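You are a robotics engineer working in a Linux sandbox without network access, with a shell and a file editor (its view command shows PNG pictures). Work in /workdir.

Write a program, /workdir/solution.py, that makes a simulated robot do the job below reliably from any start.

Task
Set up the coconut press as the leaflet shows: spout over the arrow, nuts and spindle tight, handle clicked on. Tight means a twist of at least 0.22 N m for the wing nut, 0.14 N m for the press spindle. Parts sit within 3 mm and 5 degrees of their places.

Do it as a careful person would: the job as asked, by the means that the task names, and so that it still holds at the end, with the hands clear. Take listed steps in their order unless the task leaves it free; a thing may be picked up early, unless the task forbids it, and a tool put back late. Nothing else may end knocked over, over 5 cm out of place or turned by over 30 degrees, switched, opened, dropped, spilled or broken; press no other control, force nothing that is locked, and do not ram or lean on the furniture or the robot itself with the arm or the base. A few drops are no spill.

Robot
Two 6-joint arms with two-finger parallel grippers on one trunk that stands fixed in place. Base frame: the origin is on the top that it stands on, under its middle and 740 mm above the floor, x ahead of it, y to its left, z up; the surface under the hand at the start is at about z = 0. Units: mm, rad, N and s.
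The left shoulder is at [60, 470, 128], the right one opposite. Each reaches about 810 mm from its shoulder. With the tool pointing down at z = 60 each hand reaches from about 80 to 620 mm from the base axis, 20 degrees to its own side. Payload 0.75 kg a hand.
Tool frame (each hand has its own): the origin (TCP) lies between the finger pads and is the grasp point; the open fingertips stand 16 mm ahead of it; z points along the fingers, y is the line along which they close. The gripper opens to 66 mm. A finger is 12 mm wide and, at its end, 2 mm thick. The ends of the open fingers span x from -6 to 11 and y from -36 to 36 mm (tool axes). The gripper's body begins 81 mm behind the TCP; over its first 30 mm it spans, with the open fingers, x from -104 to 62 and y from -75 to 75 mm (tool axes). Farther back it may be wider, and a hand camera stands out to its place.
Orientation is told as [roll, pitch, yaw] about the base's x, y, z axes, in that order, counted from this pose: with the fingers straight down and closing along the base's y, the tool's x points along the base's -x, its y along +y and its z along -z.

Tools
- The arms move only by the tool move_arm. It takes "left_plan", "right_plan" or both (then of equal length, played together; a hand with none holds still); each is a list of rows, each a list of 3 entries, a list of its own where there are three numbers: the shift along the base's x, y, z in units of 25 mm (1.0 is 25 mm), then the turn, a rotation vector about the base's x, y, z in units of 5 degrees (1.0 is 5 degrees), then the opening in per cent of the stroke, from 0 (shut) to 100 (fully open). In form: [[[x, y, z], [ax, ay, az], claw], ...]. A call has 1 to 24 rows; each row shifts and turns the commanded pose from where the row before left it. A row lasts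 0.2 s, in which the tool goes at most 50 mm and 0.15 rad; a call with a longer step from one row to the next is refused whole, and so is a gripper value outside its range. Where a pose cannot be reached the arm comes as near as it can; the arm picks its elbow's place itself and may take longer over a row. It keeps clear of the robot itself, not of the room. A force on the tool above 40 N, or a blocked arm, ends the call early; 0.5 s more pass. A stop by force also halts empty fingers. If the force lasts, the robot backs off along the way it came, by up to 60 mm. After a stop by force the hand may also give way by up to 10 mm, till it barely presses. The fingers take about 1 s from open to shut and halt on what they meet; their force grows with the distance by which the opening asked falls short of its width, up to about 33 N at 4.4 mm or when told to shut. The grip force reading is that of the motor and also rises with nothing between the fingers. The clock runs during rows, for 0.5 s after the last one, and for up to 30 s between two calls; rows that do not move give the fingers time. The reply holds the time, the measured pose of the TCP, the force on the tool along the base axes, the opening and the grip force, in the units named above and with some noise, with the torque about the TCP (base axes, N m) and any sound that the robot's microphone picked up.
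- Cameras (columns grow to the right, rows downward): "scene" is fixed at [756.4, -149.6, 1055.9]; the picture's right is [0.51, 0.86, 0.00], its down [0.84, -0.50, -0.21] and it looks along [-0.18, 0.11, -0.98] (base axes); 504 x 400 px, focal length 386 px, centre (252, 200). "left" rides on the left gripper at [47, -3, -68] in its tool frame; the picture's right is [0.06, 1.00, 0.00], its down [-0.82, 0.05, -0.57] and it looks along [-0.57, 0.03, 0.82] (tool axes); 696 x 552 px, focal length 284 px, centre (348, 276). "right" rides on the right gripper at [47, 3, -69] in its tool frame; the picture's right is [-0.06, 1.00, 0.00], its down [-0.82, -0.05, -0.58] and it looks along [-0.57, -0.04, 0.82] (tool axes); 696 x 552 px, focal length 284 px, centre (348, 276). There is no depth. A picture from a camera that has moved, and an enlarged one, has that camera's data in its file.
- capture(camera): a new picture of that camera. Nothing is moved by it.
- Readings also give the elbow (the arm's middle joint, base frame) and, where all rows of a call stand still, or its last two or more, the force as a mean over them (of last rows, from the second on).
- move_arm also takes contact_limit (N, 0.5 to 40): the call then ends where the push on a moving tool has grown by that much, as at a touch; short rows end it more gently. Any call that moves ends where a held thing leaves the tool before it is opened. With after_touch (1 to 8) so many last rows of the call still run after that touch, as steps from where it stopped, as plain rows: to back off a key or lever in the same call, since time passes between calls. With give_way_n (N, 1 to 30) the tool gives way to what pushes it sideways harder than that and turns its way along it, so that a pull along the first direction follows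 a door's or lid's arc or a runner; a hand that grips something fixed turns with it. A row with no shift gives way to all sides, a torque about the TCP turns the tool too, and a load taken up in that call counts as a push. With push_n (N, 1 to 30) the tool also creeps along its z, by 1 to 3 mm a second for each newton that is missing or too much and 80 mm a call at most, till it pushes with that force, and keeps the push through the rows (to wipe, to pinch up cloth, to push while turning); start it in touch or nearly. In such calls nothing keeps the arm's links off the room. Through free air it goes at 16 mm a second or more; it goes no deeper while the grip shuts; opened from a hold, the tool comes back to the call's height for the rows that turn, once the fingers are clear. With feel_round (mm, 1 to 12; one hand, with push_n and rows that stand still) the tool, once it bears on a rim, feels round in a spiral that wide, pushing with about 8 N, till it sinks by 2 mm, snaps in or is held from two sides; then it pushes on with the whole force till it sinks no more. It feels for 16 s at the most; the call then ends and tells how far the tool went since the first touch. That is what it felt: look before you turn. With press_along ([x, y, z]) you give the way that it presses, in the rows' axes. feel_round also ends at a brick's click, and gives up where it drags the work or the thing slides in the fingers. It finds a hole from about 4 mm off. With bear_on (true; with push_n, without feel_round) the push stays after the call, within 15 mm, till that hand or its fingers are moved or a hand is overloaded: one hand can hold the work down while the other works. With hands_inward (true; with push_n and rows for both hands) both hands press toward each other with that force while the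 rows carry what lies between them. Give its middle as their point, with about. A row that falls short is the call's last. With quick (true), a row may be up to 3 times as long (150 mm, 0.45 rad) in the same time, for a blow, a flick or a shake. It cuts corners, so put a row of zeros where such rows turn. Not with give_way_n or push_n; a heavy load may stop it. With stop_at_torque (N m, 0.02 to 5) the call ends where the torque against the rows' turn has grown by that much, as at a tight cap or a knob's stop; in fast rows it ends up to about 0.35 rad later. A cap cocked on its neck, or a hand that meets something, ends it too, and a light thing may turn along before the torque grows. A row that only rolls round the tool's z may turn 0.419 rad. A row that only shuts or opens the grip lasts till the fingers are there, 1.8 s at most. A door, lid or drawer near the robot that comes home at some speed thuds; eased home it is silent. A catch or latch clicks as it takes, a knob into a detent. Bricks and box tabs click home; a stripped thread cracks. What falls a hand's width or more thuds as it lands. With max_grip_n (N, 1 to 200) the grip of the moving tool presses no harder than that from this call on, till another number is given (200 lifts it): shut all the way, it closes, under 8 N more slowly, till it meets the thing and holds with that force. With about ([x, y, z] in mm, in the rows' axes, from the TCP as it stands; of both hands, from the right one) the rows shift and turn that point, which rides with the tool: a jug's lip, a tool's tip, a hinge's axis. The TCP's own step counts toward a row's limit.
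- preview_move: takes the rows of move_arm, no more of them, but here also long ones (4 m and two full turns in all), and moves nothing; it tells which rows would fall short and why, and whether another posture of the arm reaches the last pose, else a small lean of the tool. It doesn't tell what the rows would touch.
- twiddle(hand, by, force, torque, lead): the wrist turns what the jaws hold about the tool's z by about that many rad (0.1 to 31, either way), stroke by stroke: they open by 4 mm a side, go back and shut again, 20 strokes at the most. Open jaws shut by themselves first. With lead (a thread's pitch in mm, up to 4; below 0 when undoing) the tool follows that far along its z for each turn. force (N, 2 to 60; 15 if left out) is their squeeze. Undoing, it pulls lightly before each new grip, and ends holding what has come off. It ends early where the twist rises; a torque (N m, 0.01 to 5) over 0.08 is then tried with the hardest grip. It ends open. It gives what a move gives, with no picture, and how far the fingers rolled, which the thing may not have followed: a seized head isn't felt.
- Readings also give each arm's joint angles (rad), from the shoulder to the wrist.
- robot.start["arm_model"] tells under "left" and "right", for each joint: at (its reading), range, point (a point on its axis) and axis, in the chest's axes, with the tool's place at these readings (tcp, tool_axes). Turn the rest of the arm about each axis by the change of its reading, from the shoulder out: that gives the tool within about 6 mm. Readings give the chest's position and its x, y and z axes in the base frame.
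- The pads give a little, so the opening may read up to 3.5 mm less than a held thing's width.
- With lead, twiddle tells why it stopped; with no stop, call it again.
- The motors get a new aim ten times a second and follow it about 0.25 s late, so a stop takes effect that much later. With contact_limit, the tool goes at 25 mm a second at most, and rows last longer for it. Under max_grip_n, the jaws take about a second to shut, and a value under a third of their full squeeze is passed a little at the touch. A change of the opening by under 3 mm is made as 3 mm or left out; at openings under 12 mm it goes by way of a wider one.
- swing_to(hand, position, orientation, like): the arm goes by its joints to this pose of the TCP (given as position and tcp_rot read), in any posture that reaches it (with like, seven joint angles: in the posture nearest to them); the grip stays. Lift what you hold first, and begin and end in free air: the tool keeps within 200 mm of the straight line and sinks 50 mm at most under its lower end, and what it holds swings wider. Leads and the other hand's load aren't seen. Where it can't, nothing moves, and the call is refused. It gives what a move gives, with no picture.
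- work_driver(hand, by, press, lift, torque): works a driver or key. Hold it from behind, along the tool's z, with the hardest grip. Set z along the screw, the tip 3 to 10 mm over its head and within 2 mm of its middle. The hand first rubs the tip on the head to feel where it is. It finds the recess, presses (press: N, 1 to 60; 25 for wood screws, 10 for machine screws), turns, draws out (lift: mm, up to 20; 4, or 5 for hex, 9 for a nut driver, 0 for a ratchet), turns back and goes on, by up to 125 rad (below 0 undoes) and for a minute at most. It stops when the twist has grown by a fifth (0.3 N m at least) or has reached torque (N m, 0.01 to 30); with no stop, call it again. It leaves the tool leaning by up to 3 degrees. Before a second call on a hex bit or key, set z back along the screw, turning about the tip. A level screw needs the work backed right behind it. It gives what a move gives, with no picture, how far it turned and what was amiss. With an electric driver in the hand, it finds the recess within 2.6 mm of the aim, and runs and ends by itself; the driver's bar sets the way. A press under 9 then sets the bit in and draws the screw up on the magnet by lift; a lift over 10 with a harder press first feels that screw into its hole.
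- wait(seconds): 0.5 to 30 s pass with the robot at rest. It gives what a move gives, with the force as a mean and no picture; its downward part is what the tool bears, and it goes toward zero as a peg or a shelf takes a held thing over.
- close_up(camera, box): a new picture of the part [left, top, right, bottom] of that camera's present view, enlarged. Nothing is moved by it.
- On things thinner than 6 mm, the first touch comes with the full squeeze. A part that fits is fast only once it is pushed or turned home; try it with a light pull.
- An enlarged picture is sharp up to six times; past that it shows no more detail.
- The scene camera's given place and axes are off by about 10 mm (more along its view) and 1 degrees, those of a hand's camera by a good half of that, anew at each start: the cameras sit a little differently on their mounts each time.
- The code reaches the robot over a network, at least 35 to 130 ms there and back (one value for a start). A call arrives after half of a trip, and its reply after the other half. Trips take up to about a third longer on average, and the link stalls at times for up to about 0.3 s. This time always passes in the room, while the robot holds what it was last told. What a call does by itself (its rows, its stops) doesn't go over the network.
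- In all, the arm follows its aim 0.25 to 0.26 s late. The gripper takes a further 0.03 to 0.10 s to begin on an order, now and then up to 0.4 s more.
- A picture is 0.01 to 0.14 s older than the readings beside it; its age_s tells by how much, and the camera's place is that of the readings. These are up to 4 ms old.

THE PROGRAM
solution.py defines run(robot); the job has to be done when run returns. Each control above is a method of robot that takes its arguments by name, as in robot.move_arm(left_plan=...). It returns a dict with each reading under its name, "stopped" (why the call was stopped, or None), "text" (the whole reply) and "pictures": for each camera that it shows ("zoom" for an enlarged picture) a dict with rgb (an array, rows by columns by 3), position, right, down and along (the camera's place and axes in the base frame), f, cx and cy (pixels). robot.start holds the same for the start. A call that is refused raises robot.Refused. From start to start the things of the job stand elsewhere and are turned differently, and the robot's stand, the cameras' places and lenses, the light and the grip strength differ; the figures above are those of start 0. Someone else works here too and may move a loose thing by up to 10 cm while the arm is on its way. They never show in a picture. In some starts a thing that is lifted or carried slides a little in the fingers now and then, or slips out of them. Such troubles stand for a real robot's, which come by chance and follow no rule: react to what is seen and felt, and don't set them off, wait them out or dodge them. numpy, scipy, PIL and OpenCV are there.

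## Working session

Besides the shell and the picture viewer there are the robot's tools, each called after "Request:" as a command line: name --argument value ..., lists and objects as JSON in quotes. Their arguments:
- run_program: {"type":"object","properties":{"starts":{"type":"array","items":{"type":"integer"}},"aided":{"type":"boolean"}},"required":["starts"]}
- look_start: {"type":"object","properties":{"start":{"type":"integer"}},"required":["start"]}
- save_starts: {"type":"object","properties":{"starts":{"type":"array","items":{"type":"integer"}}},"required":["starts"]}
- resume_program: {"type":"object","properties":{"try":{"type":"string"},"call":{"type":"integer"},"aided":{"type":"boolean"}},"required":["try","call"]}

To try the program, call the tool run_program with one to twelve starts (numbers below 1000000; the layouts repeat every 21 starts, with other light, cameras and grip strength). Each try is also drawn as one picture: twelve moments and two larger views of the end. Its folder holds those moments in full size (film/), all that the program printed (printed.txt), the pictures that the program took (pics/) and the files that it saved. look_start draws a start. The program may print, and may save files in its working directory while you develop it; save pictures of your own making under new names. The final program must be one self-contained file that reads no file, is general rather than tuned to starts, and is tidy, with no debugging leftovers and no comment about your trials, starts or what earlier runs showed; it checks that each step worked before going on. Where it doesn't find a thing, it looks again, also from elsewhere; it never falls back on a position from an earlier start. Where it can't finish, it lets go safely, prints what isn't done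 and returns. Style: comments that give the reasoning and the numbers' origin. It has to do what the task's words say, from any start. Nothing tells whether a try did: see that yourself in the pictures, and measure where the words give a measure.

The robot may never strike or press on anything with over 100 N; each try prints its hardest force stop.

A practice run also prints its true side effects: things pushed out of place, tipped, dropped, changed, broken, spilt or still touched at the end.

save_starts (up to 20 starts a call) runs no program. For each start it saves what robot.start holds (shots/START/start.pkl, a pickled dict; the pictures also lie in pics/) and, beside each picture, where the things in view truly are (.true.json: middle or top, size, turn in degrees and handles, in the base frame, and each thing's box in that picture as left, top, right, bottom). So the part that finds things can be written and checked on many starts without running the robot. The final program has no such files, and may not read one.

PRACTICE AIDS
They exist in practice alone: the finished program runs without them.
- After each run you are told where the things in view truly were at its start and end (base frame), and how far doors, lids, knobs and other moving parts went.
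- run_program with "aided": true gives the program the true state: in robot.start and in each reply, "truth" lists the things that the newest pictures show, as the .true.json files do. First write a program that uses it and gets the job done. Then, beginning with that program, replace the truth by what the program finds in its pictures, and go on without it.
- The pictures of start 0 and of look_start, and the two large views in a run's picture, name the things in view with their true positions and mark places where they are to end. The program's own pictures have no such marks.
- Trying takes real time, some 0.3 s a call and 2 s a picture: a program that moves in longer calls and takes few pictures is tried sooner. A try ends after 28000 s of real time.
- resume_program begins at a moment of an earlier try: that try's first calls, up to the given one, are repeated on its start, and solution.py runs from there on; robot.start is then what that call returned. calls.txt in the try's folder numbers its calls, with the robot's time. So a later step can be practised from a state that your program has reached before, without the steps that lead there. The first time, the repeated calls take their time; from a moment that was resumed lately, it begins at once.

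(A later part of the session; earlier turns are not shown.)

```bash
cd /workdir && cat src/c_vision.py src/d_filter.py src/e_arm.py
```

```text
# ---------------------------------------------------------------- pictures

class Picture:
    def __init__(self, data):
        self.rgb = np.asarray(data['rgb'])
        self.f, self.centre = data['f'], np.array([data['cx'], data['cy']]) - .5
        axes = np.stack([data['right'], data['down'], data['along']], 1)
        self.read = frame(Rotation.from_matrix(axes).as_matrix(), data['position'])
        self.size = np.array(self.rgb.shape[1::-1])
        # On a log scale an edge in the shade counts like one in the light. Colour gets more
        # weight than brightness, since the edge of a shadow has little of it.
        log = np.log(self.rgb.astype(np.float32) + 25)
        grey = log.mean(2, keepdims=True)
        self.log = .7 * grey + 2 * (log - grey)
        self.cache = {}

    def project(self, P):
        return self.centre + self.f * P[..., :2] / np.maximum(P[..., 2:], 1e-3)

    def gradients(self, blur):
        if blur not in self.cache:
            smooth = cv2.GaussianBlur(self.log, (0, 0), blur)
            self.cache[blur] = [cv2.Sobel(smooth, -1, *d, scale=.31 * blur) for d in ((1, 0), (0, 1))]
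        return self.cache[blur]

    def directions(self, cell):
        """Per cell of pixels, the edges' direction as a doubled angle; of length 1 for a clear edge."""
        if ('directions', cell) not in self.cache:
            gx, gy = self.gradients(max(1., .6 * cell))
            z = (gx * gx - gy * gy).sum(2) + 2j * (gx * gy).sum(2)
            z = z / (np.abs(z) + .1 ** 2)
            z = cv2.GaussianBlur(np.dstack([z.real, z.imag]), (0, 0), .5 * cell)
            self.cache['directions', cell] = z[::cell, ::cell].copy()
        return self.cache['directions', cell]

    def nearest_edges(self, uv, normal, reach):
        """For each point the way along its normal to the likeliest edge, and that edge's clearness."""
        s = np.arange(-int(reach) - 2, int(reach) + 3, dtype=np.float32)
        at = (uv[:, None] + s[None, :, None] * normal[:, None]).astype(np.float32)
        gx, gy = (cv2.remap(g, at[..., 0], at[..., 1], cv2.INTER_CUBIC)
                  for g in self.gradients(1. if reach < 6 else 1.5))
        nx, ny = normal[:, 0, None, None], normal[:, 1, None, None]
        # An edge counts only where it runs within 30 degrees of the expected one.
        g = np.sqrt(np.maximum(((gx * nx + gy * ny) ** 2 - 3 * (gy * nx - gx * ny) ** 2).sum(2), 0))
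        mid = g[:, 1:-1]
        clear = (mid >= g[:, :-2]) * (mid > g[:, 2:]) * mid ** 2 / (mid ** 2 + .08 ** 2)
        k = (clear * mid ** .25 * np.exp(-.5 * (s[1:-1] / (.6 * reach)) ** 2)).argmax(1)
        rows = np.arange(len(uv))
        a, b, c = g[rows, k], g[rows, k + 1], g[rows, k + 2]
        return s[k + 1] + np.clip(.5 * (a - c) / np.minimum(a - 2 * b + c, -1e-9), -.5, .5), clear[rows, k]

    def best_shift(self, uv, normal, reach, cell):
        """The shift of up to reach pixels that lays an outline best on the edges, and the match."""
        r = int(reach / cell) + 1
        field = np.pad(self.directions(cell), ((r + 1, r + 1), (r + 1, r + 1), (0, 0)))
        doubled = np.c_[normal[:, 0] ** 2 - normal[:, 1] ** 2, 2 * normal[:, 0] * normal[:, 1]].astype(np.float32)
        total = np.zeros((2 * r + 1, 2 * r + 1), np.float32)
        for (u, v), want in zip(np.round(uv / cell).astype(int) + 1, doubled):
            total += field[v:v + 2 * r + 1, u:u + 2 * r + 1] @ want
        v, u = np.unravel_index(total.argmax(), total.shape)
        return np.array([u - r, v - r]) * cell, total[v, u] / (len(uv) + 10)


class Matcher:
    """Fits one shape to one picture. Poses are those of the shape in the camera's frame."""

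    def __init__(self, picture, shape, screens=()):
        self.picture, self.shape, self.screens = picture, shape, screens

    def visible(self, T, pixels):
        """The edge points in view, about pixels apart: own frame, place and normal in the picture."""
        pic, eye = self.picture, inv(T)[:3, 3]
        P, tangent = self.shape.outline(eye, max(pixels * norm(eye) / pic.f, .3))
        C = apply(T, P)
        uv = pic.project(C)
        normal = unit((pic.project(C + .05 * tangent @ T[:3, :3].T) - uv)[:, ::-1] * (1, -1))
        seen = (C[:, 2] > 10) & (uv > 3).all(1) & (uv < pic.size - 4).all(1) & ~self.shape.hides(P, eye)
        for shape, place, skin in self.screens:
            seen[seen] = ~shape.hides(apply(inv(place), C[seen]), inv(place)[:3, 3], skin)
        return P[seen], uv[seen], normal[seen]

    def rates(self, T, P, way):
        """How many pixels each point moves along its way, per small motion of the shape."""
        C = apply(T, P)
        g = np.c_[way, -(way * C[:, :2]).sum(1) / C[:, 2]] * self.picture.f / C[:, 2:] @ T[:3, :3]
        return np.c_[np.cross(P, g), g]

    def slide(self, T, doubt, reach, cell):
        """T moved by the best shift in the picture, in the way that its covariance makes likeliest."""
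        P, uv, normal = self.visible(T, 2.5 * cell)
        if len(P) < 8:
            return 0., T
        step, match = self.picture.best_shift(uv, normal, reach, cell)
        J = np.array([self.rates(T, P, np.tile(way, (len(P), 1))).mean(0) for way in np.eye(2)])
        return match, T @ motion(doubt @ J.T @ np.linalg.solve(J @ doubt @ J.T + 1e-3 * np.eye(2), step))

    def fit(self, T, expected, doubt, reach):
        """Draws T onto the edges. Gives the share of the outline found, the pose and its information."""
        prior = np.linalg.inv(doubt + 1e-10 * np.eye(6))
        for reach in np.maximum(reach * .7 ** np.arange(7), 3):
            P, uv, normal = self.visible(T, 4)
            if len(P) < 12:
                return 0., T, np.zeros((6, 6))
            # The shapes are true to about 0.2 mm, the edges to about a pixel.
            noise = np.hypot(1., .2 * self.picture.f / np.median(apply(T, P)[:, 2]))
            off, clear = self.picture.nearest_edges(uv, normal, max(reach, 2 * noise))
            J, x = self.rates(T, P, normal), np.zeros(6)
            for scale in (.6, .6, .3, .3, .3):
                miss = (off - J @ x) / max(scale * reach, noise)
                weight = clear / (1 + miss ** 2) ** 2 / (2 * noise) ** 2
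                information = J.T @ (J * weight[:, None])
                x = np.linalg.solve(information + prior, J.T @ (weight * off) + prior @ numbers(inv(T) @ expected))
            T = T @ motion(x)
        return (clear * np.exp(-.5 * ((off - J @ x) / noise) ** 2)).sum() / (len(P) + 10), T, information

    def find(self, expected, doubt):
        """Like fit, from starting points that cover the doubt about the expected pose."""
        P, uv, normal = self.visible(expected, 8)
        if len(P) < 8:
            return 0., expected, np.zeros((6, 6))
        J = self.rates(expected, P, normal)
        reach = 3 * np.sqrt(np.percentile(((J @ doubt) * J).sum(1), 90))
        starts = [expected]
        if reach > 8:
            cell = int(np.clip(reach / 14, 2, 5))
            draws = np.random.default_rng(0).multivariate_normal(np.zeros(6), doubt, int(min(reach, 40)))
            slid = [self.slide(expected @ motion(x), doubt, reach, cell) for x in [np.zeros(6), *draws]]
            starts += [T for _, T in sorted(slid, key=lambda s: -s[0])[:3]]
        return max((self.fit(T, expected, doubt, np.clip(reach, 5, 12)) for T in starts), key=lambda r: r[0])


# ---------------------------------------------------------------- what is known

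class Filter:
    """A Kalman filter over six numbers for each member. The members form a tree of frames."""

    def __init__(self):
        self.members, self.covariance = [], np.zeros((0, 0))

    def add(self, member, covariance):
        self.members.append(member)
        self.covariance = np.pad(self.covariance, (0, 6))
        slot = slice(len(self.covariance) - 6, len(self.covariance))
        self.covariance[slot, slot] = covariance
        return slot

    def rates(self, body, viewer=None):
        """How the body moves against the viewer, in its own frame, per change of the state."""
        J = np.zeros((6, len(self.covariance)))
        for member, sign in ((body, 1), (viewer, -1)):
            while member:
                J[:, member.slot] += sign * member.twists()
                member = member.parent
        return adjoint(inv(body.pose())) @ J

    def doubt(self, body, viewer=None):
        J = self.rates(body, viewer)
        return J @ self.covariance @ J.T

    def update(self, body, viewer, seen, information):
        """Takes in that the body was seen at this pose in the viewer's frame."""
        done = np.zeros(len(self.covariance))
        for _ in range(3):  # errors of several degrees are not linear enough for one round
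            J = self.rates(body, viewer)
            miss = numbers(inv(body.pose()) @ (viewer.pose() if viewer else np.eye(4)) @ seen) + J @ done
            gain = self.covariance @ J.T @ np.linalg.solve(np.eye(6) + information @ J @ self.covariance @ J.T,
                                                           information)
            for member in self.members:
                member.nudge((gain @ miss - done)[member.slot])
            done = gain @ miss
        self.covariance -= gain @ J @ self.covariance
        self.covariance = (self.covariance + self.covariance.T) / 2


class Body:
    """A frame at an uncertain place in its parent's frame."""

    def __init__(self, known, parent, place, covariance):
        self.known, self.parent, self.place = known, parent, place
        self.slot = known.add(self, covariance)

    def pose(self):
        return self.parent.pose() @ self.place if self.parent else self.place

    def twists(self):
        return adjoint(self.pose())

    def nudge(self, x):
        self.place = self.place @ motion(x)

    def loosen(self, covariance, keep=1.):
        """Keeps that share of what is known about the place and adds new doubt."""
        self.known.covariance[self.slot] *= keep
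        self.known.covariance[:, self.slot] *= keep
        self.known.covariance[self.slot, self.slot] += covariance

    def put(self, parent, place, covariance):
        self.parent, self.place = parent, place
        self.loosen(covariance, keep=0.)

    def hand_to(self, parent, covariance):
        """From now on the body moves with another parent."""
        change = np.eye(len(self.known.covariance))
        change[self.slot] = self.known.rates(self, parent)
        self.known.covariance = change @ self.known.covariance @ change.T
        self.parent, self.place = parent, inv(parent.pose()) @ self.pose() if parent else self.pose()
        self.loosen(covariance)


class Thing(Body):
    def __init__(self, known, name, shape, period):
        """period: the turn about its z after which it looks the same; 0 for a round thing."""
        super().__init__(known, None, np.eye(4), np.zeros((6, 6)))
        self.name, self.shape, self.period, self.found = name, shape, period, False

    def skin(self):
        return apply(self.pose(), self.shape.skin)


class Linkage:
    """An arm's six joints, each of which truly stands at its reading plus an unknown offset.

    The angles are counted so that the tool's axes are Rz(a) Ry(b + c) Rz(d) Ry(e) Rz(f), with
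    the elbow up and e above 0.
    """

    def __init__(self, known, parent, model, chest):
        points = np.array(model['point']) + chest
        tcp = np.array(model['tcp']) + chest
        self.parent, self.shoulder = parent, points[1]
        self.lengths = norm([points[3] - points[1], points[5] - points[3], tcp - points[5]], axis=1)
        self.q = self.angles(frame(np.array(model['tool_axes']).T, tcp))
        # The waist and the rolls have ranges that are the same both ways, so their signs don't matter.
        joints = [0, 1, 3, 4, 5, 6]
        zero = (self.q - np.array(model['at'])[joints]) * [0, 1, 1, 0, 1, 0]
        self.limits = np.array(model['range'])[joints] + zero[:, None]
        self.offsets = np.zeros(6)
        self.slot = known.add(self, np.diag(np.square(np.array([1., 1.2, 1.5, 3.5, 3.5, 3.5]) * DEG)))

    def frames(self, q):
        upper, fore, hand = self.lengths
        frames = [frame(None, self.shoulder)]
        for axis, angle, length in zip((2, 1, 1, 2, 1, 2), q, (0, 0, upper, fore, 0, 0)):
            frames.append(frames[-1] @ shift(z=length) @ spin(axis, angle))
        return frames[1:] + [frames[-1] @ shift(z=hand)]

    def tool(self, q):
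        return self.frames(q)[-1]

    def angles(self, T):
        """The joint angles for a pose of the tool; out of reach the elbow comes out straight."""
        upper, fore, hand = self.lengths
        x, y, z = T[:3, 3] - hand * T[:3, 2] - self.shoulder
        a = np.arctan2(y, x)
        c = np.arccos(np.clip((x * x + y * y + z * z - upper ** 2 - fore ** 2) / (2 * upper * fore), -1, 1))
        b = np.arctan2(np.hypot(x, y), z) - np.arctan2(fore * np.sin(c), upper + fore * np.cos(c))
        M = (spin(2, a) @ spin(1, b + c)).T[:3, :3] @ T[:3, :3]
        return np.array([a, b, c, np.arctan2(M[1, 2], M[0, 2]), tilt_of(M), np.arctan2(M[2, 1], -M[2, 0])])

    def pose(self):
        return self.parent.pose() @ self.tool(self.q + self.offsets)

    def twists(self):
        stand = self.parent.pose()
        return np.array([adjoint(stand @ F)[:, axis]
                         for F, axis in zip(self.frames(self.q + self.offsets), (2, 1, 1, 2, 1, 2))]).T

    def nudge(self, x):
        self.offsets = self.offsets + x


# ---------------------------------------------------------------- the arms

OPEN = 65.9
# How far each joint's aim has to lead before friction lets it move; from sweeps in small steps.
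FRICTION = np.array([6.5, 14., 5., 3., 3., 7.]) * 1e-3
# The joints' stiffness in N mm per rad; from how far the tool gives under a known push.
STIFFNESS = np.array([45., 265., 227., 10., 37., 10.]) * 1e3
# What the joint offsets don't explain of the tool's true pose; it changes along the way.
STRAY = spread(.2, .2, .7, .7)


def reading(reply, side):
    axes = Rotation.from_euler('xyz', reply[side + '_tcp_rot']).as_matrix() @ np.diag([-1., 1., -1.])
    return frame(axes, reply[side + '_position'])


class Camera(Body):
    def __init__(self, known, name, parent, place, covariance, picture):
        super().__init__(known, parent, place, covariance)
        self.name, self.nominal, self.wide = name, place, picture


class Arm:
    """Moves the true tool, as the filter knows it, against friction and sag."""

    def __init__(self, robot, side, known):
        self.robot, self.side, start = robot, side, robot.start
        self.stand = Body(known, None, np.eye(4), spread(.25, .25, 5., 4.))
        self.links = Linkage(known, self.stand, start['arm_model'][side], np.array(start['chest position']))
        self.tool = Body(known, self.links, np.eye(4), STRAY)
        picture = Picture(start['pictures'][side])
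        self.camera = Camera(known, side, self.tool, inv(reading(start, side)) @ picture.read,
                             spread(.4, .4, 4., 6.), picture)
        self.held, self.claw = None, 100.
        self.take_reply(start)
        self.sag = np.array([0., -.018, -.011, 0., -.002, 0.])  # a first guess, which every free move mends
        self.aim = self.links.q + self.sag

    def take_pose(self, T):
        step = numbers(inv(self.links.tool(self.links.q)) @ T)
        self.links.q = self.links.angles(T)
        way = norm(step[3:]) + 200 * norm(step[:3])
        if way > .5:
            keep = np.exp(-way / 250)
            self.tool.place = motion(keep * numbers(self.tool.place))
            # The second term is the step of the joints' encoders.
            self.tool.loosen((1 - keep ** 2) * STRAY + spread(.04, .04, .25, .25), keep)

    def take_reply(self, reply):
        self.take_pose(reading(reply, self.side))
        self.gap, self.force = reply[self.side + '_finger_gap'], np.array(reply[self.side + '_ft_force'])
        self.torque, self.reply = np.array(reply[self.side + '_torque']), reply

    def pose(self):
        return self.tool.pose()

    def angles(self, T):
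        """The readings at which the true tool stands at T."""
        return self.links.angles(inv(self.stand.pose()) @ T @ inv(self.tool.place)) - self.links.offsets

    def pose_at(self, q):
        return self.stand.pose() @ self.links.tool(q + self.links.offsets) @ self.tool.place

    def carrying(self, T):
        """The tool's pose that brings the held thing to T."""
        return T @ inv(self.held.place)

    def slack(self, q):
        """The least that any joint has left, in rad, to its limit, a straight elbow or a straight wrist."""
        low, high = self.links.limits.T
        return min((q - low).min(), (high - q).min(), q[2] - .2, q[4] - .25)

    def raised(self, T, z):
        """The pose T lifted to at least the height z, and drawn toward the shoulder till it is in reach."""
        T = shift(z=max(z - T[2, 3], 0)) @ T
        wrist = apply(T, (0, 0, -self.links.lengths[2])) - apply(self.stand.pose(), self.links.shoulder)
        over = norm(wrist[:2]) - np.sqrt(max((self.links.lengths[:2].sum() - 10) ** 2 - wrist[2] ** 2, 0))
        return shift(*-unit(wrist[:2]) * max(over, 0)) @ T

    def rows(self, aims):
        rows = []
        for aim in aims:
            A, B = self.links.tool(self.aim), self.links.tool(aim)
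            turn = A[:3, :3] @ numbers(inv(A) @ B)[:3]
            rows.append([((B - A)[:3, 3] / 25).tolist(), (turn / (5 * DEG)).tolist(), self.claw])
            self.aim = aim
        return rows

    def dense(self, aims, pace):
        """The aims with more between them, so that no row is longer than pace mm or 0.14 rad."""
        dense = []
        for a, b in zip([self.aim, *aims], aims):
            n = 1
            while True:
                path = np.linspace(a, b, n + 1)
                tools = [self.links.tool(q) for q in path]
                steps = np.array([numbers(inv(A) @ B) for A, B in zip(tools, tools[1:])])
                over = max(norm(steps[:, 3:], axis=1).max() / pace, norm(steps[:, :3], axis=1).max() / .14)
                if over <= 1:
                    break
                n = max(n + 1, int(n * over))
            dense += list(path[1:])
        return dense

    def play(self, aims, pace=30., **options):
        return self.send(self.dense(aims, pace), **options)

    def send(self, aims, **options):
        """Sends a row for each aim. True if all of them ran."""
        for k in range(0, len(aims), 24):
            self.take_reply(self.robot.move_arm(**{self.side + '_plan': self.rows(aims[k:k + 24])}, **options))
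            if self.reply['stopped']:
                self.anchor()
                return False
        return True

    def lead(self, path):
        """The aims that make the joints follow a path of readings."""
        path = np.array(path)
        rate = np.diff(path, axis=0, prepend=[self.links.q]) * len(path)
        return path + self.sag + FRICTION * np.clip(rate / .002, -1, 1)

    def give(self, force):
        """How far the aims have to lie beyond the readings for the tool to press with this force."""
        return self.links.twists().T @ np.r_[np.cross(self.pose()[:3, 3], force), force] / STIFFNESS

    def follow(self, path, pace=30., free=True):
        """Goes through a path of readings. In free air the miss at the end mends the sag."""
        aims = self.lead(path)
        done = self.play(aims, pace)
        if done and free:
            driven = np.abs(aims[-1] - path[-1] - self.sag) > .9 * FRICTION
            self.sag += driven * np.clip(.7 * (path[-1] - self.links.q), -.02, .02)
        return done

    def straight(self, goal, start=None):
        start = self.pose() if start is None else start
        step = numbers(inv(start) @ goal)
        n = 1 + int(max(norm(step[3:]) / 15, norm(step[:3]) / .1))
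        return [self.angles(between(start, goal, k / n)) for k in range(1, n + 1)]

    def line(self, goal, pace=15., free=True):
        return self.follow(self.straight(goal), pace, free)

    def settle(self, goal, body=None, within=(1., 1.5, 1., 2.), tries=8):
        """Brings the tool, or a body that it holds, to the goal. within: tilt, yaw (deg), level, height (mm).

        A joint that moves lands about 0.002 rad off, so each step moves only those joints that
        gain more than that; for the last millimetre these are mostly the wrist's.
        """
        body, scale = body or self.tool, np.sqrt(np.diag(spread(*within)))
        for attempt in range(tries + 1):
            at = body.pose()
            miss = np.r_[at[:3, :3] @ numbers(inv(at) @ goal)[:3], (goal - at)[:3, 3]] / scale
            worst = max(norm(miss[:2]), abs(miss[2]), norm(miss[3:5]), abs(miss[5]))
            if worst <= 1 or attempt == tries:
                return worst <= 1
            J = adjoint(shift(*-at[:3, 3])) @ self.links.twists() / scale[:, None]
            steps = []
            for choice in range(1, 64):
                moving = (choice >> np.arange(6)) % 2
                step = np.linalg.lstsq(J * moving, miss, rcond=None)[0] * moving
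                steps.append((norm(J @ step - miss) ** 2 + norm(J * moving * .002) ** 2, step))
            step = min(steps, key=lambda s: s[0])[1]
            if not self.follow([self.links.q + np.clip(step, -.1, .1)]):
                return False

    def anchor(self):
        """Aims at where the arm stands. Rows only add to the aim, and a stop leaves it unknown."""
        self.aim = self.links.q + self.sag
        T = self.links.tool(self.aim)
        orientation = Rotation.from_matrix(T[:3, :3] @ np.diag([-1., 1., -1.])).as_euler('xyz')
        self.take_reply(self.robot.swing_to(hand=self.side, position=T[:3, 3].tolist(),
                                            orientation=orientation.tolist()))

    def feel_down(self, force, width=3.):
        """Lets the robot feel for a hole under the held thing and push it in."""
        self.take_reply(self.robot.move_arm(**{self.side + '_plan': self.rows([self.aim] * 6)}, push_n=force,
                                            feel_round=width, press_along=[0, 0, -1]))
        self.anchor()

    def rolled(self, angle, step=.4):
        """The aims that turn the last joint alone, by step for each row."""
        return list(self.aim + np.outer(np.linspace(0, angle, 2 + int(abs(angle) / step))[1:], np.eye(6)[5]))

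    def roll(self, angle, step=.4, **options):
        return self.send(self.rolled(angle, step), **options)

    def relax(self):
        """Takes the load off the tool, so that it doesn't spring when the fingers open."""
        self.play([self.links.q + self.sag])

    def grip(self, gap, then=(), **options):
        """Opens or shuts the fingers, and then goes through these aims."""
        self.claw = float(np.clip(100 * gap / OPEN, 0, 100))
        self.send([self.aim, *then], **options)

    def solids(self, q=None, gap=None):
        """The fingers, the hand and the two links with their poses."""
        q = self.links.q if q is None else q
        frames = [self.stand.pose() @ F for F in self.links.frames(q + self.links.offsets)]
        fingers, T = finger_shape(round(self.gap if gap is None else gap, 1)), frames[-1] @ self.tool.place
        return [(fingers, T), (HAND, T), (LINK, frames[1]), (LINK, frames[2])]


def pointing(yaw, lean=0.):
    """A tool pose at the origin: fingers down and turned by yaw, their tips leaning ahead by lean.

    The lean is about the line along which they close, so the pads stay upright; the hand's
    camera is on the low side.
    """
    return spin(2, yaw) @ spin(1, np.pi - lean)
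```

```bash
cd /workdir && cat src/f_bench.py src/g_plan.py
```

```text
# ---------------------------------------------------------------- looking

class Bench:
    """The arms, the cameras and the things on the table."""

    def __init__(self, robot):
        self.robot, self.known = robot, Filter()
        self.left, self.right = self.arms = [Arm(robot, side, self.known) for side in ('left', 'right')]
        picture = Picture(robot.start['pictures']['scene'])
        self.scene = Camera(self.known, 'scene', None, picture.read, spread(.8, .8, 8., 14.), picture)
        half, quarter = np.pi, np.pi / 2
        self.things = [Thing(self.known, *kind) for kind in (
            ('base', base_shape(), half), ('leaflet', leaflet_shape(), 2 * half),
            ('board', slab_shape(10), half), ('rack', slab_shape(29), half),
            ('pan', pan_shape(), 2 * half), ('basket', basket_shape(), 0), ('plate', plate_shape(), 0),
            ('bundle', bundle_shape(), 0), ('beam', beam_shape(), half), ('handle', handle_shape(), half),
            ('spindle', spindle_shape(), quarter), ('wing nut', nut_shape(), half), ('wing nut', nut_shape(), half))]
        (self.base, self.leaflet, self.board, self.rack, self.pan, self.basket, self.plate, self.bundle,
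         self.beam, self.handle, self.spindle, *self.nuts) = self.things

    def shoot(self, camera, points=None, margin=0.):
        """A new picture; enlarged to just show these points of the room and a margin in mm."""
        if points is None:
            data = self.robot.capture(camera=camera.name)['pictures'][camera.name]
        else:
            wide, C = camera.wide, apply(inv(camera.pose()), points)
            uv, pad = wide.project(C), margin * wide.f / np.maximum(C[:, 2:], 30)
            lo, hi = np.clip([(uv - pad).min(0), (uv + pad).max(0)], 0, wide.size)
            half = wide.size / 2 * np.clip(((hi - lo) / wide.size).max(), 1 / 6, 1)
            middle = np.clip((lo + hi) / 2, half, wide.size - half)
            box = np.round(np.r_[middle - half, middle + half]).astype(int).tolist()
            data = self.robot.close_up(camera=camera.name, box=box)['pictures']['zoom']
        picture = Picture(data)
        for arm in self.arms:
            if camera is arm.camera:  # the joints may have crept since the last move
                arm.take_pose(picture.read @ inv(camera.nominal))
        return picture

    def matcher(self, camera, picture, thing):
        """A matcher that leaves out what the arms and the other things hide."""
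        view = inv(camera.pose())
        screens = [(other.shape, view @ other.pose(), 0.) for other in self.things if other.found and other is not thing]
        for arm in self.arms:
            if camera is arm.camera:
                screens.append((finger_shape(round(arm.gap, 1)), view @ arm.pose(), -.7))
            else:
                screens += [(shape, view @ T, -4.) for shape, T in arm.solids()]
        return Matcher(picture, thing.shape, screens)

    def accept(self, camera, body, seen, information):
        # However many pixels agree, a shape is no truer than about 0.2 mm and 0.2 degrees.
        floor = spread(.2, .2, .2, .2)
        self.known.update(body, camera, seen, np.linalg.solve(np.eye(6) + information @ floor, information))

    def observe(self, camera, picture, thing, least=.35, moved=None):
        """Looks for the thing where it is expected, and learns from it. True if it is there.

        moved: the covariance of a mishap that may have befallen it, tried where the fit is poor.
        """
        matcher, expected = self.matcher(camera, picture, thing), inv(camera.pose()) @ thing.pose()
        # A search that is too narrow ends on the wrong edges, so it covers more than the doubt.
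        doubt = 3 * self.known.doubt(thing, camera)
        found = matcher.find(expected, doubt)
        if moved is not None and found[0] < .65:
            wider = matcher.find(expected, doubt + moved)
            if wider[0] > max(found[0] + .06, least):
                found = wider
                thing.loosen(moved)
        if found[0] >= least:
            self.accept(camera, thing, *found[1:])
        return found[0] >= least

    def observe_fingers(self, arm, picture):
        """The fingers in their own camera's picture tell where that camera sits on the hand."""
        matcher = Matcher(picture, finger_edges(arm.gap))
        share, seen, information = matcher.find(inv(arm.camera.place), self.known.doubt(arm.tool, arm.camera))
        if share > .6:
            self.accept(arm.camera, arm.tool, seen, information)
        return share > .6

    def resting(self, thing, x, y, yaw):
        """The pose of a thing that stands at this place, and the doubt that goes with it."""
        z, doubt = 0., spread(.05, 10., 30., .1)
        if thing in (self.base, self.leaflet, self.board, self.rack):
            return shift(x, y, z) @ spin(2, yaw), doubt
        radius = np.abs(thing.shape.skin[:, 0]).max()
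        for slab in (self.board, self.rack):
            u, v, _ = apply(inv(slab.pose()), (x, y, 0))
            outside, top = max(abs(u) - 130, abs(v) - 150), slab.shape.skin[:, 2].max()
            if slab.found and outside < -6:
                z = top
            elif slab.found and outside < radius and slab is self.board:  # it may stand aslant on the edge
                z, doubt = .7 * top, spread(8., 10., 30., 2.5)
        if thing is self.spindle and z > 20:
            z -= 24  # it stands in a hole of the rack
        return shift(x, y, z) @ spin(2, yaw), doubt

    def candidates(self, camera, picture, thing, area, yaws):
        """The likeliest poses of the thing within the area (x0, x1, y0, y1): (share, pose, information)."""
        matcher, view = self.matcher(camera, picture, thing), inv(camera.pose())
        distance = norm(apply(view, (np.mean(area[:2]), np.mean(area[2:]), 0)))
        stride, pixel = min(70., distance / 8), distance / picture.f
        size = norm(thing.shape.skin[:, :2], axis=1).max()
        cell = int(np.clip(size / 25 / pixel, 2, 6))
        bare, slid = Matcher(picture, thing.shape), []
        for x in np.arange(area[0] + stride / 2, area[1] + stride / 2, stride):
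            for y in np.arange(area[2] + stride / 2, area[3] + stride / 2, stride):
                for yaw in yaws:
                    T = view @ self.resting(thing, x, y, yaw)[0]
                    slid.append(bare.slide(T, spread(0, 0, 30., 0), .7 * stride / pixel, cell))
        found, tried = [], []
        for _, T in sorted(slid, key=lambda s: -s[0]):
            W = camera.pose() @ T
            if any(norm(W[:2, 3] - V[:2, 3]) < 8 and abs(wrap(yaw_of(W) - yaw_of(V))) < .3 for V in tried):
                continue
            if self.occupied(thing, W):
                continue
            tried.append(W)
            W, doubt = self.resting(thing, *W[:2, 3], yaw_of(W))
            found.append(matcher.find(view @ W, spread(.7, 0, 0, 5.) + np.minimum(doubt, spread(8., 4., 4., 3.))))
            if len(tried) == 5:
                break
        return sorted(found, key=lambda f: -f[0])

    def occupied(self, thing, T):
        """Whether another part is known to be where this one would be."""
        if thing in (self.leaflet, self.board, self.rack):
            return False
        others = [t for t in self.things if t.found and t not in (thing, self.leaflet, self.board, self.rack)]
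        return any(t.shape.distance(apply(inv(t.pose()) @ T, thing.shape.skin)).min() < -1.2
                   or norm(t.pose()[:3, 3] - T[:3, 3]) < 15 for t in others)

    def search(self, thing, views, yaw=(0., np.pi), least=.4):
        """Finds a thing that is turned by yaw[0] +- yaw[1] in one of the views (camera, picture, area)."""
        size = norm(thing.shape.skin[:, :2], axis=1).max()
        span = min(2 * yaw[1], thing.period)
        n = 1 + int(span * np.clip(size / 10, 3, 12))
        yaws = yaw[0] + span * ((np.arange(n) + .5) / n - .5)
        thing.found = False
        found = [(*f, camera) for camera, picture, area in views
                 for f in self.candidates(camera, picture, thing, area, yaws) if f[0] >= least]
        if found:
            _, seen, information, camera = max(found, key=lambda f: f[0])
            W = camera.pose() @ seen
            thing.put(None, *self.resting(thing, *W[:2, 3], yaw_of(W)))
            self.accept(camera, thing, seen, information)
            thing.found = True
        return thing.found


# ---------------------------------------------------------------- planning

class Room:
    """What one arm has to keep clear of."""

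    def __init__(self, bench, arm, moved=None, alone=False):
        """moved: other poses for some things, None for those that are gone. alone: the other arm will give way."""
        poses = {thing: thing.pose() for thing in bench.things if thing.found and thing is not arm.held}
        self.arm, self.solids = arm, [(t.shape, T) for t, T in (poses | (moved or {})).items() if T is not None]
        if not alone:
            self.solids += [solid for other in bench.arms if other is not arm for solid in other.solids()]

    def distance(self, shape, T):
        return min(apart(shape, T, *solid) for solid in self.solids)

    def clearance(self, q, gap=None, loaded=False):
        """The room round the arm. The fingers are known best, so they get 6 mm for free; the links lose 5."""
        solids = self.arm.solids(q, gap)
        if loaded:
            solids.append((self.arm.held.shape, solids[0][1] @ self.arm.held.place))
        return min(min(self.distance(shape, T), apply(T, shape.skin)[:, 2].min()) + bonus
                   for (shape, T), bonus in zip(solids, (6, 0, -5, -5, 6)))

    def strain(self, poses):
        """A cost for being near the end of the reach or of a joint in these poses; inf beyond them."""
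        angles = [self.arm.angles(T) for T in poses]
        slack = min(self.arm.slack(q) for q in angles)
        # With a slack of 0.15 the wrist can still go 6 mm farther out, for what a closer look shows.
        return 3 * max(.5 - slack, 0) + .1 * abs(angles[0][5]) if slack > .15 else np.inf

    def best(self, choices, gap, limit=np.inf):
        """Of the choices (cost, poses of the tool, anything) the cheapest that the arm can do, or None."""
        ranked = sorted(((cost + self.strain(poses), k) for k, (cost, poses, _) in enumerate(choices)))
        best = None
        for cost, k in ranked:
            if cost >= limit:
                break
            room = np.inf
            for T in choices[k][1]:
                room = min(room, self.clearance(self.arm.angles(T), gap)) if room > 7 else room
            cost += .1 * max(15 - room, 0)
            if room > 7 and cost < limit:
                limit, best = cost, (cost, choices[k][2])
        return best

    def route(self, goal):
        """Up, across and down to the goal, as low as leaves 22 mm: three paths of readings."""
        arm, start, routes = self.arm, self.arm.pose(), []
        loaded = arm.held is not None
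        ends = [(T[:3, 3], self.clearance(arm.angles(T), loaded=loaded)) for T in (start, goal)]
        for z in range(int(min(start[2, 3], goal[2, 3])), 380, 25):
            a, b = (T if z <= T[2, 3] else arm.raised(T, z) for T in (start, goal))
            qa, qb = arm.angles(a), arm.angles(b)
            legs = [arm.straight(a), list(np.linspace(qa, qb, 2 + int(np.abs(qb - qa).max() / .06))[1:]),
                    arm.straight(goal, b)]
            if min(arm.slack(q) for q in legs[0][1:] + legs[1] + legs[2]) < -.05:
                continue
            spare = np.inf
            for q in legs[0] + legs[1] + legs[2]:
                at = arm.pose_at(q)[:3, 3]
                # Near its ends the way can't have more room than they have.
                wanted = min(22., *(room - 2 + .1 * norm(at - p) for p, room in ends))
                spare = min(spare, self.clearance(q, loaded=loaded) - wanted)
                if spare < -12:
                    break
            routes.append((spare, legs))
            if spare >= 0:
                break
        spare, legs = max(routes, key=lambda r: r[0], default=(-np.inf, None))
        if spare < -12:
            raise Trouble(f'the {arm.side} arm finds no free way')
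        return legs


class Hold:
    """The ways to grip a thing.

    point: what comes between the pads, depth mm behind the fingers' ends. width: the thing's
    thickness there. play: how much wider the fingers come. closing: the turns about the point's
    vertical, with 0 for closing along y. round_by: the turns of all that about the thing's axis.
    """

    def __init__(self, point, depth, width, play, closing=(0,), round_by=(0,), leans=(0, 10, 20, 30, 40, -10, -20),
                 sideways=(0,), force=200):
        self.width, self.opening, self.force = width, min(width + play, OPEN), force
        # The pads' middle lies 3 mm along the tool's x. A lean to the side turns them off the
        # faces that they grip, so it costs most.
        self.grasps = sorted(
            ((abs(lean) / (40 if lean > 0 else 25) + abs(side) / 6,
              spin(2, a * DEG) @ shift(*point) @ spin(2, b * DEG) @ spin(0, side * DEG)
              @ pointing(0, lean * DEG) @ shift(-3, 0, depth - 16))
             for a in round_by for b in closing for lean in leans for side in sideways), key=lambda g: g[0])


HOLDS = {
    'pan': Hold((50.7, 0, 19), 7, 2.7, 15, (90, -90), [a for a in range(0, 360, 15) if abs(a - 270) > 20],
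                sideways=(0, 5, -5, 10, -10)),
    'basket': Hold((34.5, 0, 61), 9, 3, 15, (90, -90), sideways=(0, 5, -5, 10, -10)),
    # Soft food keeps a dent from about 7 N on.
    'bundle': Hold((0, 0, 42), 5, 57, 15, leans=(0, 10, 20, 30, 40, 50, 60), force=5),
    'plate': Hold((0, 0, 26), 10, 22.2, 18, leans=(0, 10, 20, 30, 40, 50)),
    'beam': Hold((0, 0, 11), 6, 30, 16, sideways=(0, 4, -4, 8, -8, 12, -12)),
    'wing nut': Hold((0, 0, 17), 8, 38, 14, (90,), leans=(0, 10, 20, 30, 40, 50)),  # by the ends of its wings
    'spindle': Hold((0, 0, 66), 7, 31.5, 16),
    'handle': Hold((0, 0, 10), 5, 24, 16),
}


def twins(period):
    """The turns about its z that leave a thing as it is."""
    return [spin(2, a) for a in np.arange(0, 2 * np.pi - .01, period or 15 * DEG)]


def lifted(T, *heights):
    return [shift(z=z) @ T for z in heights]


def plan_transfer(bench, thing, lift, goals, rises, arms):
    """The arm and the grasp with which to lift the thing and lower it to one of the goals, or None."""
    hold, limit, plan = HOLDS[thing.name], np.inf, None
    for arm in arms:
        here, there = Room(bench, arm, alone=True), Room(bench, arm, {thing: None}, alone=True)
        for cost, G in hold.grasps:
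            if cost >= limit:
                break
            takes = [(cost, lifted(thing.pose() @ S @ G, 0, lift), S @ G) for S in twins(thing.period)]
            puts = [(0., lifted(goal @ G, *rises), None) for goal in goals]
            least = min(there.strain(poses) for _, poses, _ in puts)
            take = least < np.inf and here.best(takes, hold.opening, limit - least)
            put = take and there.best(puts, hold.width + 10, limit - take[0])
            if put:
                limit, plan = take[0] + put[0], (arm, take[1])
    return plan
```

```bash
cd /workdir && cat src/h_job.py
```

```text
# ---------------------------------------------------------------- the job

# Areas of the table as (x0, x1, y0, y1); the scene camera takes one enlarged picture of each.
RIGHT, MIDDLE, LEFT = (310, 730, -510, -80), (230, 720, -200, 220), (370, 730, 90, 500)


def corners(area):
    return np.array([(x, y, z) for x in area[:2] for y in area[2:] for z in (0, 60)], float)


class Job(Bench):
    def travel(self, arm, goal):
        for leg in Room(self, arm).route(goal):
            if np.abs(leg[-1] - arm.links.q).max() > .01 and not arm.follow(leg, 25. if arm.held else 40.):
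                raise Trouble(f"the {arm.side} arm was stopped: {arm.reply['stopped']}")

    def other(self, arm):
        return self.right if arm is self.left else self.left

    def parking(self, arm):
        """In front of the shoulder, where the arm hides nothing from the scene camera."""
        return shift(300, 500 * np.sign(arm.links.shoulder[1]), 260) @ pointing(0)

    def park(self, arm):
        if norm((arm.pose() - self.parking(arm))[:3, 3]) > 40:
            self.travel(arm, self.parking(arm))

    def look(self, arm, thing, *marks, at=None, margin=12., moved=None):
        """One picture by the hand's camera, enlarged on the thing. True if the thing was seen."""
        picture = self.shoot(arm.camera, thing.skin() if at is None else at, margin)
        seen = self.observe(arm.camera, picture, thing, moved=moved)
        for mark in marks:
            self.observe(arm.camera, picture, mark, least=.5)
        return seen

    def survey(self):
        for arm in self.arms:
            arm.anchor()
            arm.follow([arm.angles(self.parking(arm))], 45.)
        shots = {area: self.shoot(self.scene, corners(area)) for area in (RIGHT, MIDDLE, LEFT)}
        facing = (np.pi / 2, .4)
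        for thing, shot, area in ((self.base, MIDDLE, (430, 640, -100, 180)), (self.rack, LEFT, (480, 620, 200, 410)),
                                  (self.board, RIGHT, (480, 620, -400, -190)),
                                  (self.leaflet, MIDDLE, (220, 360, -80, 130))):
            if not self.search(thing, [(self.scene, shots[shot], area)], facing):
                raise Trouble(f'the {thing.name} was not found')
        for thing in (self.pan, self.basket, self.plate):
            self.search(thing, [(self.scene, shots[RIGHT], RIGHT)])
        for thing in (self.beam, self.handle, self.spindle, *self.nuts):
            self.search(thing, [(self.scene, shots[LEFT], LEFT)], least=.3)
        self.search(self.bundle, [(self.scene, shots[area], area) for area in (RIGHT, MIDDLE)])

    def viewpoints(self, arm, point, distance, leans=(20, 40)):
        """Poses of the tool, within reach, from which its camera sees the point just past the fingertips."""
        leans = [spin(2, a * DEG) @ spin(1, -b * DEG) @ spin(2, -a * DEG) for a in range(0, 360, 30) for b in leans]
        turns = [R @ pointing(roll * DEG) for R in [np.eye(4), *leans] for roll in range(0, 360, 45)]
        poses = [shift(*point - apply(R @ arm.camera.place, distance * unit((0, -.35, 1)))) @ R for R in turns]
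        return [T for T in poses if arm.slack(arm.angles(T)) > .15]

    def watch(self, arm, thing, marks, room):
        """Takes the arm to where its camera tells best how the thing stands against the marks."""
        def doubt(T):
            saved = self.known.covariance.copy(), arm.links.q
            arm.links.q = arm.angles(T)
            arm.tool.loosen(STRAY, keep=0.)
            thing.loosen(spread(2., 2., 3., 3.))
            for body in (thing, *marks):
                matcher, seen = self.matcher(arm.camera, arm.camera.wide, body), inv(arm.camera.pose()) @ body.pose()
                points, _, normal = matcher.visible(seen, 4)
                J = matcher.rates(seen, points, normal)
                self.accept(arm.camera, body, seen, J.T @ J / 4)
            total = np.trace(self.known.doubt(thing, marks[0])[3:, 3:])
            self.known.covariance, arm.links.q = saved
            return total

        poses = self.viewpoints(arm, thing.pose()[:3, 3], 220, (20, 40, 60))
        poses = [T for T in poses if room.clearance(arm.angles(T)) > 25]
        t0=__import__('time').time(); ds=sorted(map(doubt, poses)); print('   watch', len(poses), np.sqrt(ds[:5])*10, np.sqrt(ds[-1]), __import__('time').time()-t0)
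        for T in sorted(poses, key=doubt)[:5]:
            try:
                return self.travel(arm, T)
            except Trouble:
                continue
        raise Trouble(f'the {arm.side} camera cannot be brought to see the {thing.name}')

    def find(self, thing):
        """Looks for a thing that is not where it was: first round that place, then all over the table."""
        thing.found = False
        for arm in self.arms:
            if arm.pose()[2, 3] < 150:
                arm.line(arm.raised(arm.pose(), 170))
            self.park(arm)
        x, y = thing.pose()[:2, 3]
        for areas in ([(x - 130, x + 130, y - 130, y + 130)], [RIGHT, MIDDLE, LEFT]):
            if self.search(thing, [(self.scene, self.shoot(self.scene, corners(area)), area) for area in areas]):
                return
        raise Trouble(f'the {thing.name} was not found')

    def calibrate(self, arm):
        """Looks at the base three times, each time from where the tool's true pose is least certain."""
        def doubt(T):
            here, arm.links.q = arm.links.q, arm.angles(T)
            total = np.trace(self.known.doubt(arm.tool, self.base)[3:, 3:])
            arm.links.q = here
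            return total

        tried, seen = [], 0
        while seen < 3:
            room = Room(self, arm)
            poses = sorted(self.viewpoints(arm, apply(self.base.pose(), (0, 0, 50)), 280), key=doubt, reverse=True)
            # Before the first look the hand may be 25 mm from where it is read.
            poses = (T for T in poses if room.clearance(arm.angles(T)) > 34
                     and all(norm(T - U) > 30 for U in tried))
            tried.append(next(poses, None))
            if tried[-1] is None or len(tried) > 6:
                raise Trouble(f'the {arm.side} camera does not show the base')
            self.travel(arm, tried[-1])
            picture = self.shoot(arm.camera)
            seen += self.observe_fingers(arm, picture) and self.observe(arm.camera, picture, self.base, least=.5)
        self.park(arm)

    def workplace(self):
        """Where both hands reach down onto the press: as near to the leaflet as it goes, midway between them."""
        leaflet, others = self.leaflet.pose(), (self.rack, self.board)
        places = []
        for y in range(-40, 60, 5):
            along = (y - leaflet[1, 3]) / leaflet[1, 0]
            T = leaflet @ shift(along, -80)
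            T = shift(*T[:2, 3]) @ spin(2, yaw_of(T))
            room = min(apart(self.base.shape, T, thing.shape, thing.pose()) for thing in others)
            places.append((abs(y - 10) + 10 * max(10 - room, 0), T))
        return min(places, key=lambda place: place[0])[1]

    def post_grasp(self, arm, goal):
        """A grasp low on the arm's post, in the base's frame, that works from here to the goal."""
        x = POST_X * np.sign(self.base.pose()[1, 0] * arm.links.shoulder[1])
        here, there = Room(self, arm), Room(self, arm, {self.base: goal})
        grasps = [((z - 45) / 30 + abs(lean - 45) / 40, shift(x, 0, z) @ pointing(yaw * DEG, lean * DEG) @ shift(-3))
                  for z in (45, 55, 65, 75, 85) for lean in (20, 30, 40, 50, 60) for yaw in range(0, 360, 15)]
        choices = [(cost + there.strain([goal @ G]), [self.base.pose() @ G @ shift(z=z) for z in (0, -30, -60)], G)
                   for cost, G in grasps]
        choices = [c for c in choices if c[0] < np.inf and there.clearance(arm.angles(goal @ c[2]), 40) > 7]
        best = here.best(choices, 40)
        if not best:
            raise Trouble(f'the {arm.side} hand cannot get at its post')
        return best[1]

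    def together(self, aims):
        """Plays one aim for each arm at the same time."""
        n = max(len(arm.dense([aim], 12.)) for arm, aim in zip(self.arms, aims))
        reply = self.robot.move_arm(**{arm.side + '_plan': arm.rows(np.linspace(arm.aim, aim, n + 1)[1:])
                                       for arm, aim in zip(self.arms, aims)})
        for arm in self.arms:
            arm.take_reply(reply)
        if reply['stopped']:
            raise Trouble(f"the arms were stopped: {reply['stopped']}")

    def fetch_base(self):
        """Slides the base into reach, each hand pulling at one post."""
        goal, base = self.workplace(), self.base
        grasps = [self.post_grasp(arm, goal) for arm in self.arms]
        for arm, G in zip(self.arms, grasps):
            arm.grip(40)
            self.travel(arm, base.pose() @ G @ shift(z=-60))
            if not self.look(arm, base):
                raise Trouble('the base is not where it was')
            arm.line(base.pose() @ G)
            arm.settle(base.pose() @ G, within=(2., 2., 1.5, 3.))
        for arm in self.arms:
            arm.grip(0)
            if abs(arm.gap - 14) > 3:
                raise Trouble(f'the {arm.side} hand missed its post')
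        start = base.pose()
        grasps = [inv(start) @ arm.pose() for arm in self.arms]
        n = 1 + int(norm((goal - start)[:3, 3]) / 15)
        pulls = [5 * unit((goal - start)[:3, 3]) for _ in self.arms]  # it slides at about 15 N in all
        for k in range(1, n + 4):
            wanted = [between(start, goal, min(k / n, 1)) @ G for G in grasps]
            self.together([arm.lead([arm.angles(T)])[0] + arm.give(pull)
                           for arm, T, pull in zip(self.arms, wanted, pulls)])
            behind = np.array([(T - arm.pose())[:3, 3] * (1, 1, 0) for arm, T in zip(self.arms, wanted)])
            # The posts keep their distance, so an error in it must not make the arms fight.
            across = unit((wanted[0] - wanted[1])[:3, 3] * (1, 1, 0))
            behind -= np.outer((behind - behind.mean(0)) @ across, across)
            if k >= n and max(norm(behind, axis=1)) < 4:
                break
            for pull, way in zip(pulls, behind):
                pull += np.clip(.15 * way, -2, 2)
        self.together([arm.links.q + arm.sag for arm in self.arms])
        left, right = (apply(arm.pose() @ inv(G), (G[0, 3], 0, 0)) for arm, G in zip(self.arms, grasps))
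        across = (left - right) * np.sign(grasps[0][0, 3])
        base.put(None, shift(*(left + right)[:2] / 2) @ spin(2, np.arctan2(across[1], across[0])),
                 spread(.05, 3., 5., .1))
        for arm in self.arms:
            arm.grip(40)
            arm.line(arm.pose() @ shift(z=-60))
            if not self.look(arm, base):
                raise Trouble('the base is not where it was pulled to')
        for arm in self.arms:
            self.park(arm)

    def see_held(self, arm, eye, *marks, at=None):
        """Has the camera of the arm eye see how the held thing sits; it may have slid in the fingers."""
        arm.held.loosen(spread(1., 1., .7, .7))
        if not self.look(eye, arm.held, *marks, at=at, margin=20 if eye is arm else 40, moved=spread(6., 6., 4., 4.)):
            raise Trouble(f'the {arm.held.name} is not in the hand')

    def take(self, thing, arm, grasp, lift):
        """Grips the thing, lifts it and sees how it sits in the hand."""
        hold = HOLDS[thing.name]
        arm.grip(hold.opening, max_grip_n=200)
        self.travel(arm, thing.pose() @ grasp @ shift(z=-55))
        thing.loosen(spread(4. if tilt_of(thing.pose()) > DEG else .5, 6., 3., 1.))
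        for back in (-25, 0):
            if not self.look(arm, thing):
                raise Trouble(f'the {thing.name} is not where it was')
            arm.line(thing.pose() @ grasp @ shift(z=back))
            arm.settle(thing.pose() @ grasp @ shift(z=back), within=(2., 2., 1.2, 1.5))
        arm.grip(0, max_grip_n=hold.force)
        print('   gap', arm.gap, arm.reply[arm.side + '_finger_force'])
        if abs(arm.gap - hold.width) > 5:
            raise Trouble(f'the fingers missed the {thing.name}')
        thing.hand_to(arm.tool, spread(3., 3., 1.5, 1.))
        arm.held = thing
        arm.line(shift(z=lift) @ arm.pose(), 8., free=False)
        self.see_held(arm, arm)

    def lower(self, arm, seat):
        """Carries the held thing over its seat and lets it down into it."""
        thing, eyes = arm.held, [arm]
        choices = [(0., lifted(arm.carrying(seat.pose() @ S), seat.release, seat.rise), S) for S in twins(seat.period)]
        best = Room(self, arm).best(choices, arm.gap)
        if not best:
            raise Trouble(f'the {thing.name} cannot be brought to its place in this grip')

        def over(z):
            return seat.pose() @ best[1] @ shift(z=z)

        def height():
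            return (inv(over(0)) @ thing.pose())[2, 3]

        def show(tag):
            x = numbers(inv(over(0)) @ thing.pose())
            print('   ', tag, x[:3] / DEG, x[3:], 'f', arm.force, 'hand', numbers(thing.place)[3:], arm.reply['time'])

        def look():
            for eye in eyes:
                self.see_held(arm, eye, *seat.marks, at=np.vstack([thing.skin(), apply(over(0), thing.shape.skin)]))
                show(eye.side)

        def slide_in():
            end = seat.release - 1.5
            for z in [*np.arange(seat.mouth - 6, end + 3, -12), end]:
                arm.line(arm.carrying(over(z)), 3., free=False)
                show(f'down {z}')
                if height() > max(z, seat.release) + 4:
                    return False
            look()
            return height() < seat.release + 2.5

        def feel_in():
            for _ in range(4):  # the beam finds its studs one at a time
                before = height()
                arm.feel_down(seat.push)
                look()
                if height() < seat.release + seat.spare or height() > before - 1:
                    break
            return height() < seat.release + seat.spare

        self.travel(arm, arm.carrying(over(seat.rise)))
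        look()
        arm.line(arm.carrying(over(seat.mouth + 10)), 10.)
        if seat.watched:
            eyes.append(self.other(arm))
            self.watch(eyes[1], thing, seat.marks, Room(self, eyes[1]))
        for attempt in range(5):
            arm.settle(over(seat.mouth + 6), thing, (1., seat.within[1], 1.5, 2.))
            look()
            ok = arm.settle(over(seat.mouth + 3), thing, seat.within)
            show(f'settled {ok}')
            if feel_in() if seat.push else slide_in():
                return
        raise Trouble(f'the {thing.name} does not go into its place')

    def let_go(self, arm, parent):
        thing, hold = arm.held, HOLDS[arm.held.name]
        arm.relax()
        arm.grip(hold.opening, max_grip_n=200)
        thing.hand_to(parent, spread(2., 2., 1., 1.5))
        arm.held = None

    def back_off(self, arm):
        arm.line(arm.raised(arm.pose() @ shift(z=-45), 0))

    def fit(self, thing, seat):
        goals = [seat.pose() @ S for S in twins(seat.period)]
        lift = 35 if thing is self.spindle else 20
        for attempt in range(2):
            plan = plan_transfer(self, thing, lift, goals, (seat.release, seat.rise), self.arms)
            arm, grasp = plan
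            print(thing.name, arm.side, 'lean', np.arcsin(-grasp[2, 0]) / DEG, np.arcsin(grasp[2, 1]) / DEG)
            self.park(self.other(arm))
            try:
                self.take(thing, arm, grasp, lift)
                break
            except Trouble:
                self.find(thing)
        self.lower(arm, seat)
        self.let_go(arm, seat.parent)
        self.back_off(arm)
        if thing is self.bundle:
            thing.place = thing.place @ shift(z=-seat.release)
            thing.loosen(spread(3., 0, 2., 3.))
        self.look(arm, thing, *seat.marks, at=np.vstack([thing.skin(), apply(seat.pose(), thing.shape.skin)]), margin=30)
        x = numbers(inv(seat.pose()) @ thing.pose()); print('   FINAL', tilt_of(inv(seat.pose()) @ thing.pose()) / DEG, x[:3] / DEG, x[3:])

    def turning_pose(self, arm, thing, thread):
        """The most upright grip round the thing's axis, as (lean, pose), with the wrist rolled back for a stroke."""
        point = apply(thing.pose(), (0, 0, thread.grip))
        away = spin(2, np.arctan2(*(point - arm.links.shoulder)[1::-1]))
        for lean in np.arange(0, 30) * DEG:
            poses = [shift(*point) @ away @ spin(1, -lean) @ inv(away) @ pointing(yaw_of(thing.pose() @ S) + np.pi / 2)
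                     @ shift(z=thread.depth - 16) for S in twins(thing.period)]
            T = min(poses, key=lambda T: (arm.angles(T)[5] + thread.stroke / 2 + .3) % (2 * np.pi))
            if arm.slack(arm.angles(T)) > .08:
                return lean, T
        raise Trouble(f'the {arm.side} hand cannot turn the {thing.name}')

    def screw(self, thing, seat, thread):
        """Turns the thing down, stroke by stroke, till it is tight."""
        hold, drags = HOLDS[thing.name], []
        arm = min(self.arms, key=lambda arm: norm(thing.pose()[:3, 3] - arm.links.shoulder))
        self.park(self.other(arm))
        arm.grip(hold.width + 9, max_grip_n=200)
        lean, T = self.turning_pose(arm, thing, thread)
        print('screw', arm.side, 'lean', lean / DEG)
        self.travel(arm, arm.raised(T @ shift(z=-30), 0))
        arm.anchor()
        for stroke in range(30):
            if stroke < 2 or stroke % 4 == 0:
                thing.loosen(spread(1., 4., .5, 1.))
                if not self.look(arm, thing, *seat.marks, margin=25):
                    raise Trouble(f'the {thing.name} is not on its thread')
            T = self.turning_pose(arm, thing, thread)[1]
            if stroke == 0:
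                arm.line(T, 8.)
            arm.settle(T, within=(1.5, 3., 1.2, 1.5))
            arm.grip(hold.width - 8)
            start = arm.links.q[5]
            if stroke < 2:
                arm.play([arm.links.q + arm.sag + arm.give(-4 * UP)])
            x = inv(seat.pose()) @ thing.pose(); print('   stroke', stroke, x[:3, 3], f'tilt {tilt_of(x) / DEG:.1f} q5 {start:.2f} gap', arm.gap, arm.force, end=' ')
            tight = False
            while not tight and arm.links.q[5] < thread.stroke / 2 - .05:
                if arm.roll(thread.stroke / 2 - arm.aim[5], .25, stop_at_torque=thread.tight * .6):
                    drags.append(arm.torque[2])
                    print('drag', arm.torque[2], arm.force, arm.reply['time'])
                    break
                for _ in range(7):
                    arm.roll(.05)
                    print('      creep', round(arm.links.q[5], 3), arm.torque[2], arm.gap)
                    tight = arm.torque[2] - np.median(drags or [.1]) > thread.tight + .08
                    if tight:
                        break
            turned = arm.links.q[5] - start
            thing.place = thing.place @ spin(2, -turned) @ shift(z=-thread.pitch * turned / (2 * np.pi))
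            if tight:
                arm.relax()
                break
            arm.grip(hold.width + 9, then=arm.rolled(-thread.stroke))
        arm.grip(hold.width + 9)
        self.back_off(arm)
        thing.loosen(spread(1., 10., .5, 1.))
        self.look(arm, thing, *seat.marks, margin=25)
        x = inv(seat.pose()) @ thing.pose(); print('   TIGHT', tight, x[:3, 3])


class Seat:
    """A thing's place on its parent.

    Heights count from the final one. mouth: where the thing enters. rise: where it clears the
    posts. release: where the fingers let go. push: the force for feeling it in, if it takes that.
    within: tilt, yaw (deg), level and height (mm) that it takes to enter. marks: what shows the place.
    """

    def __init__(self, marks, place, period, mouth, rise, within, release=0., push=0., spare=2., watched=False):
        self.parent, self.marks, self.place, self.period = marks[0], marks, place, period
        self.mouth, self.rise, self.within, self.release, self.push = mouth, rise, within, release, push
        self.watched, self.spare = watched, spare

    def pose(self):
        return self.parent.pose() @ self.place


class Thread:
    def __init__(self, pitch, tight, stroke, grip, depth):
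        self.pitch, self.tight, self.stroke, self.grip, self.depth = pitch, tight, stroke, grip, depth
```

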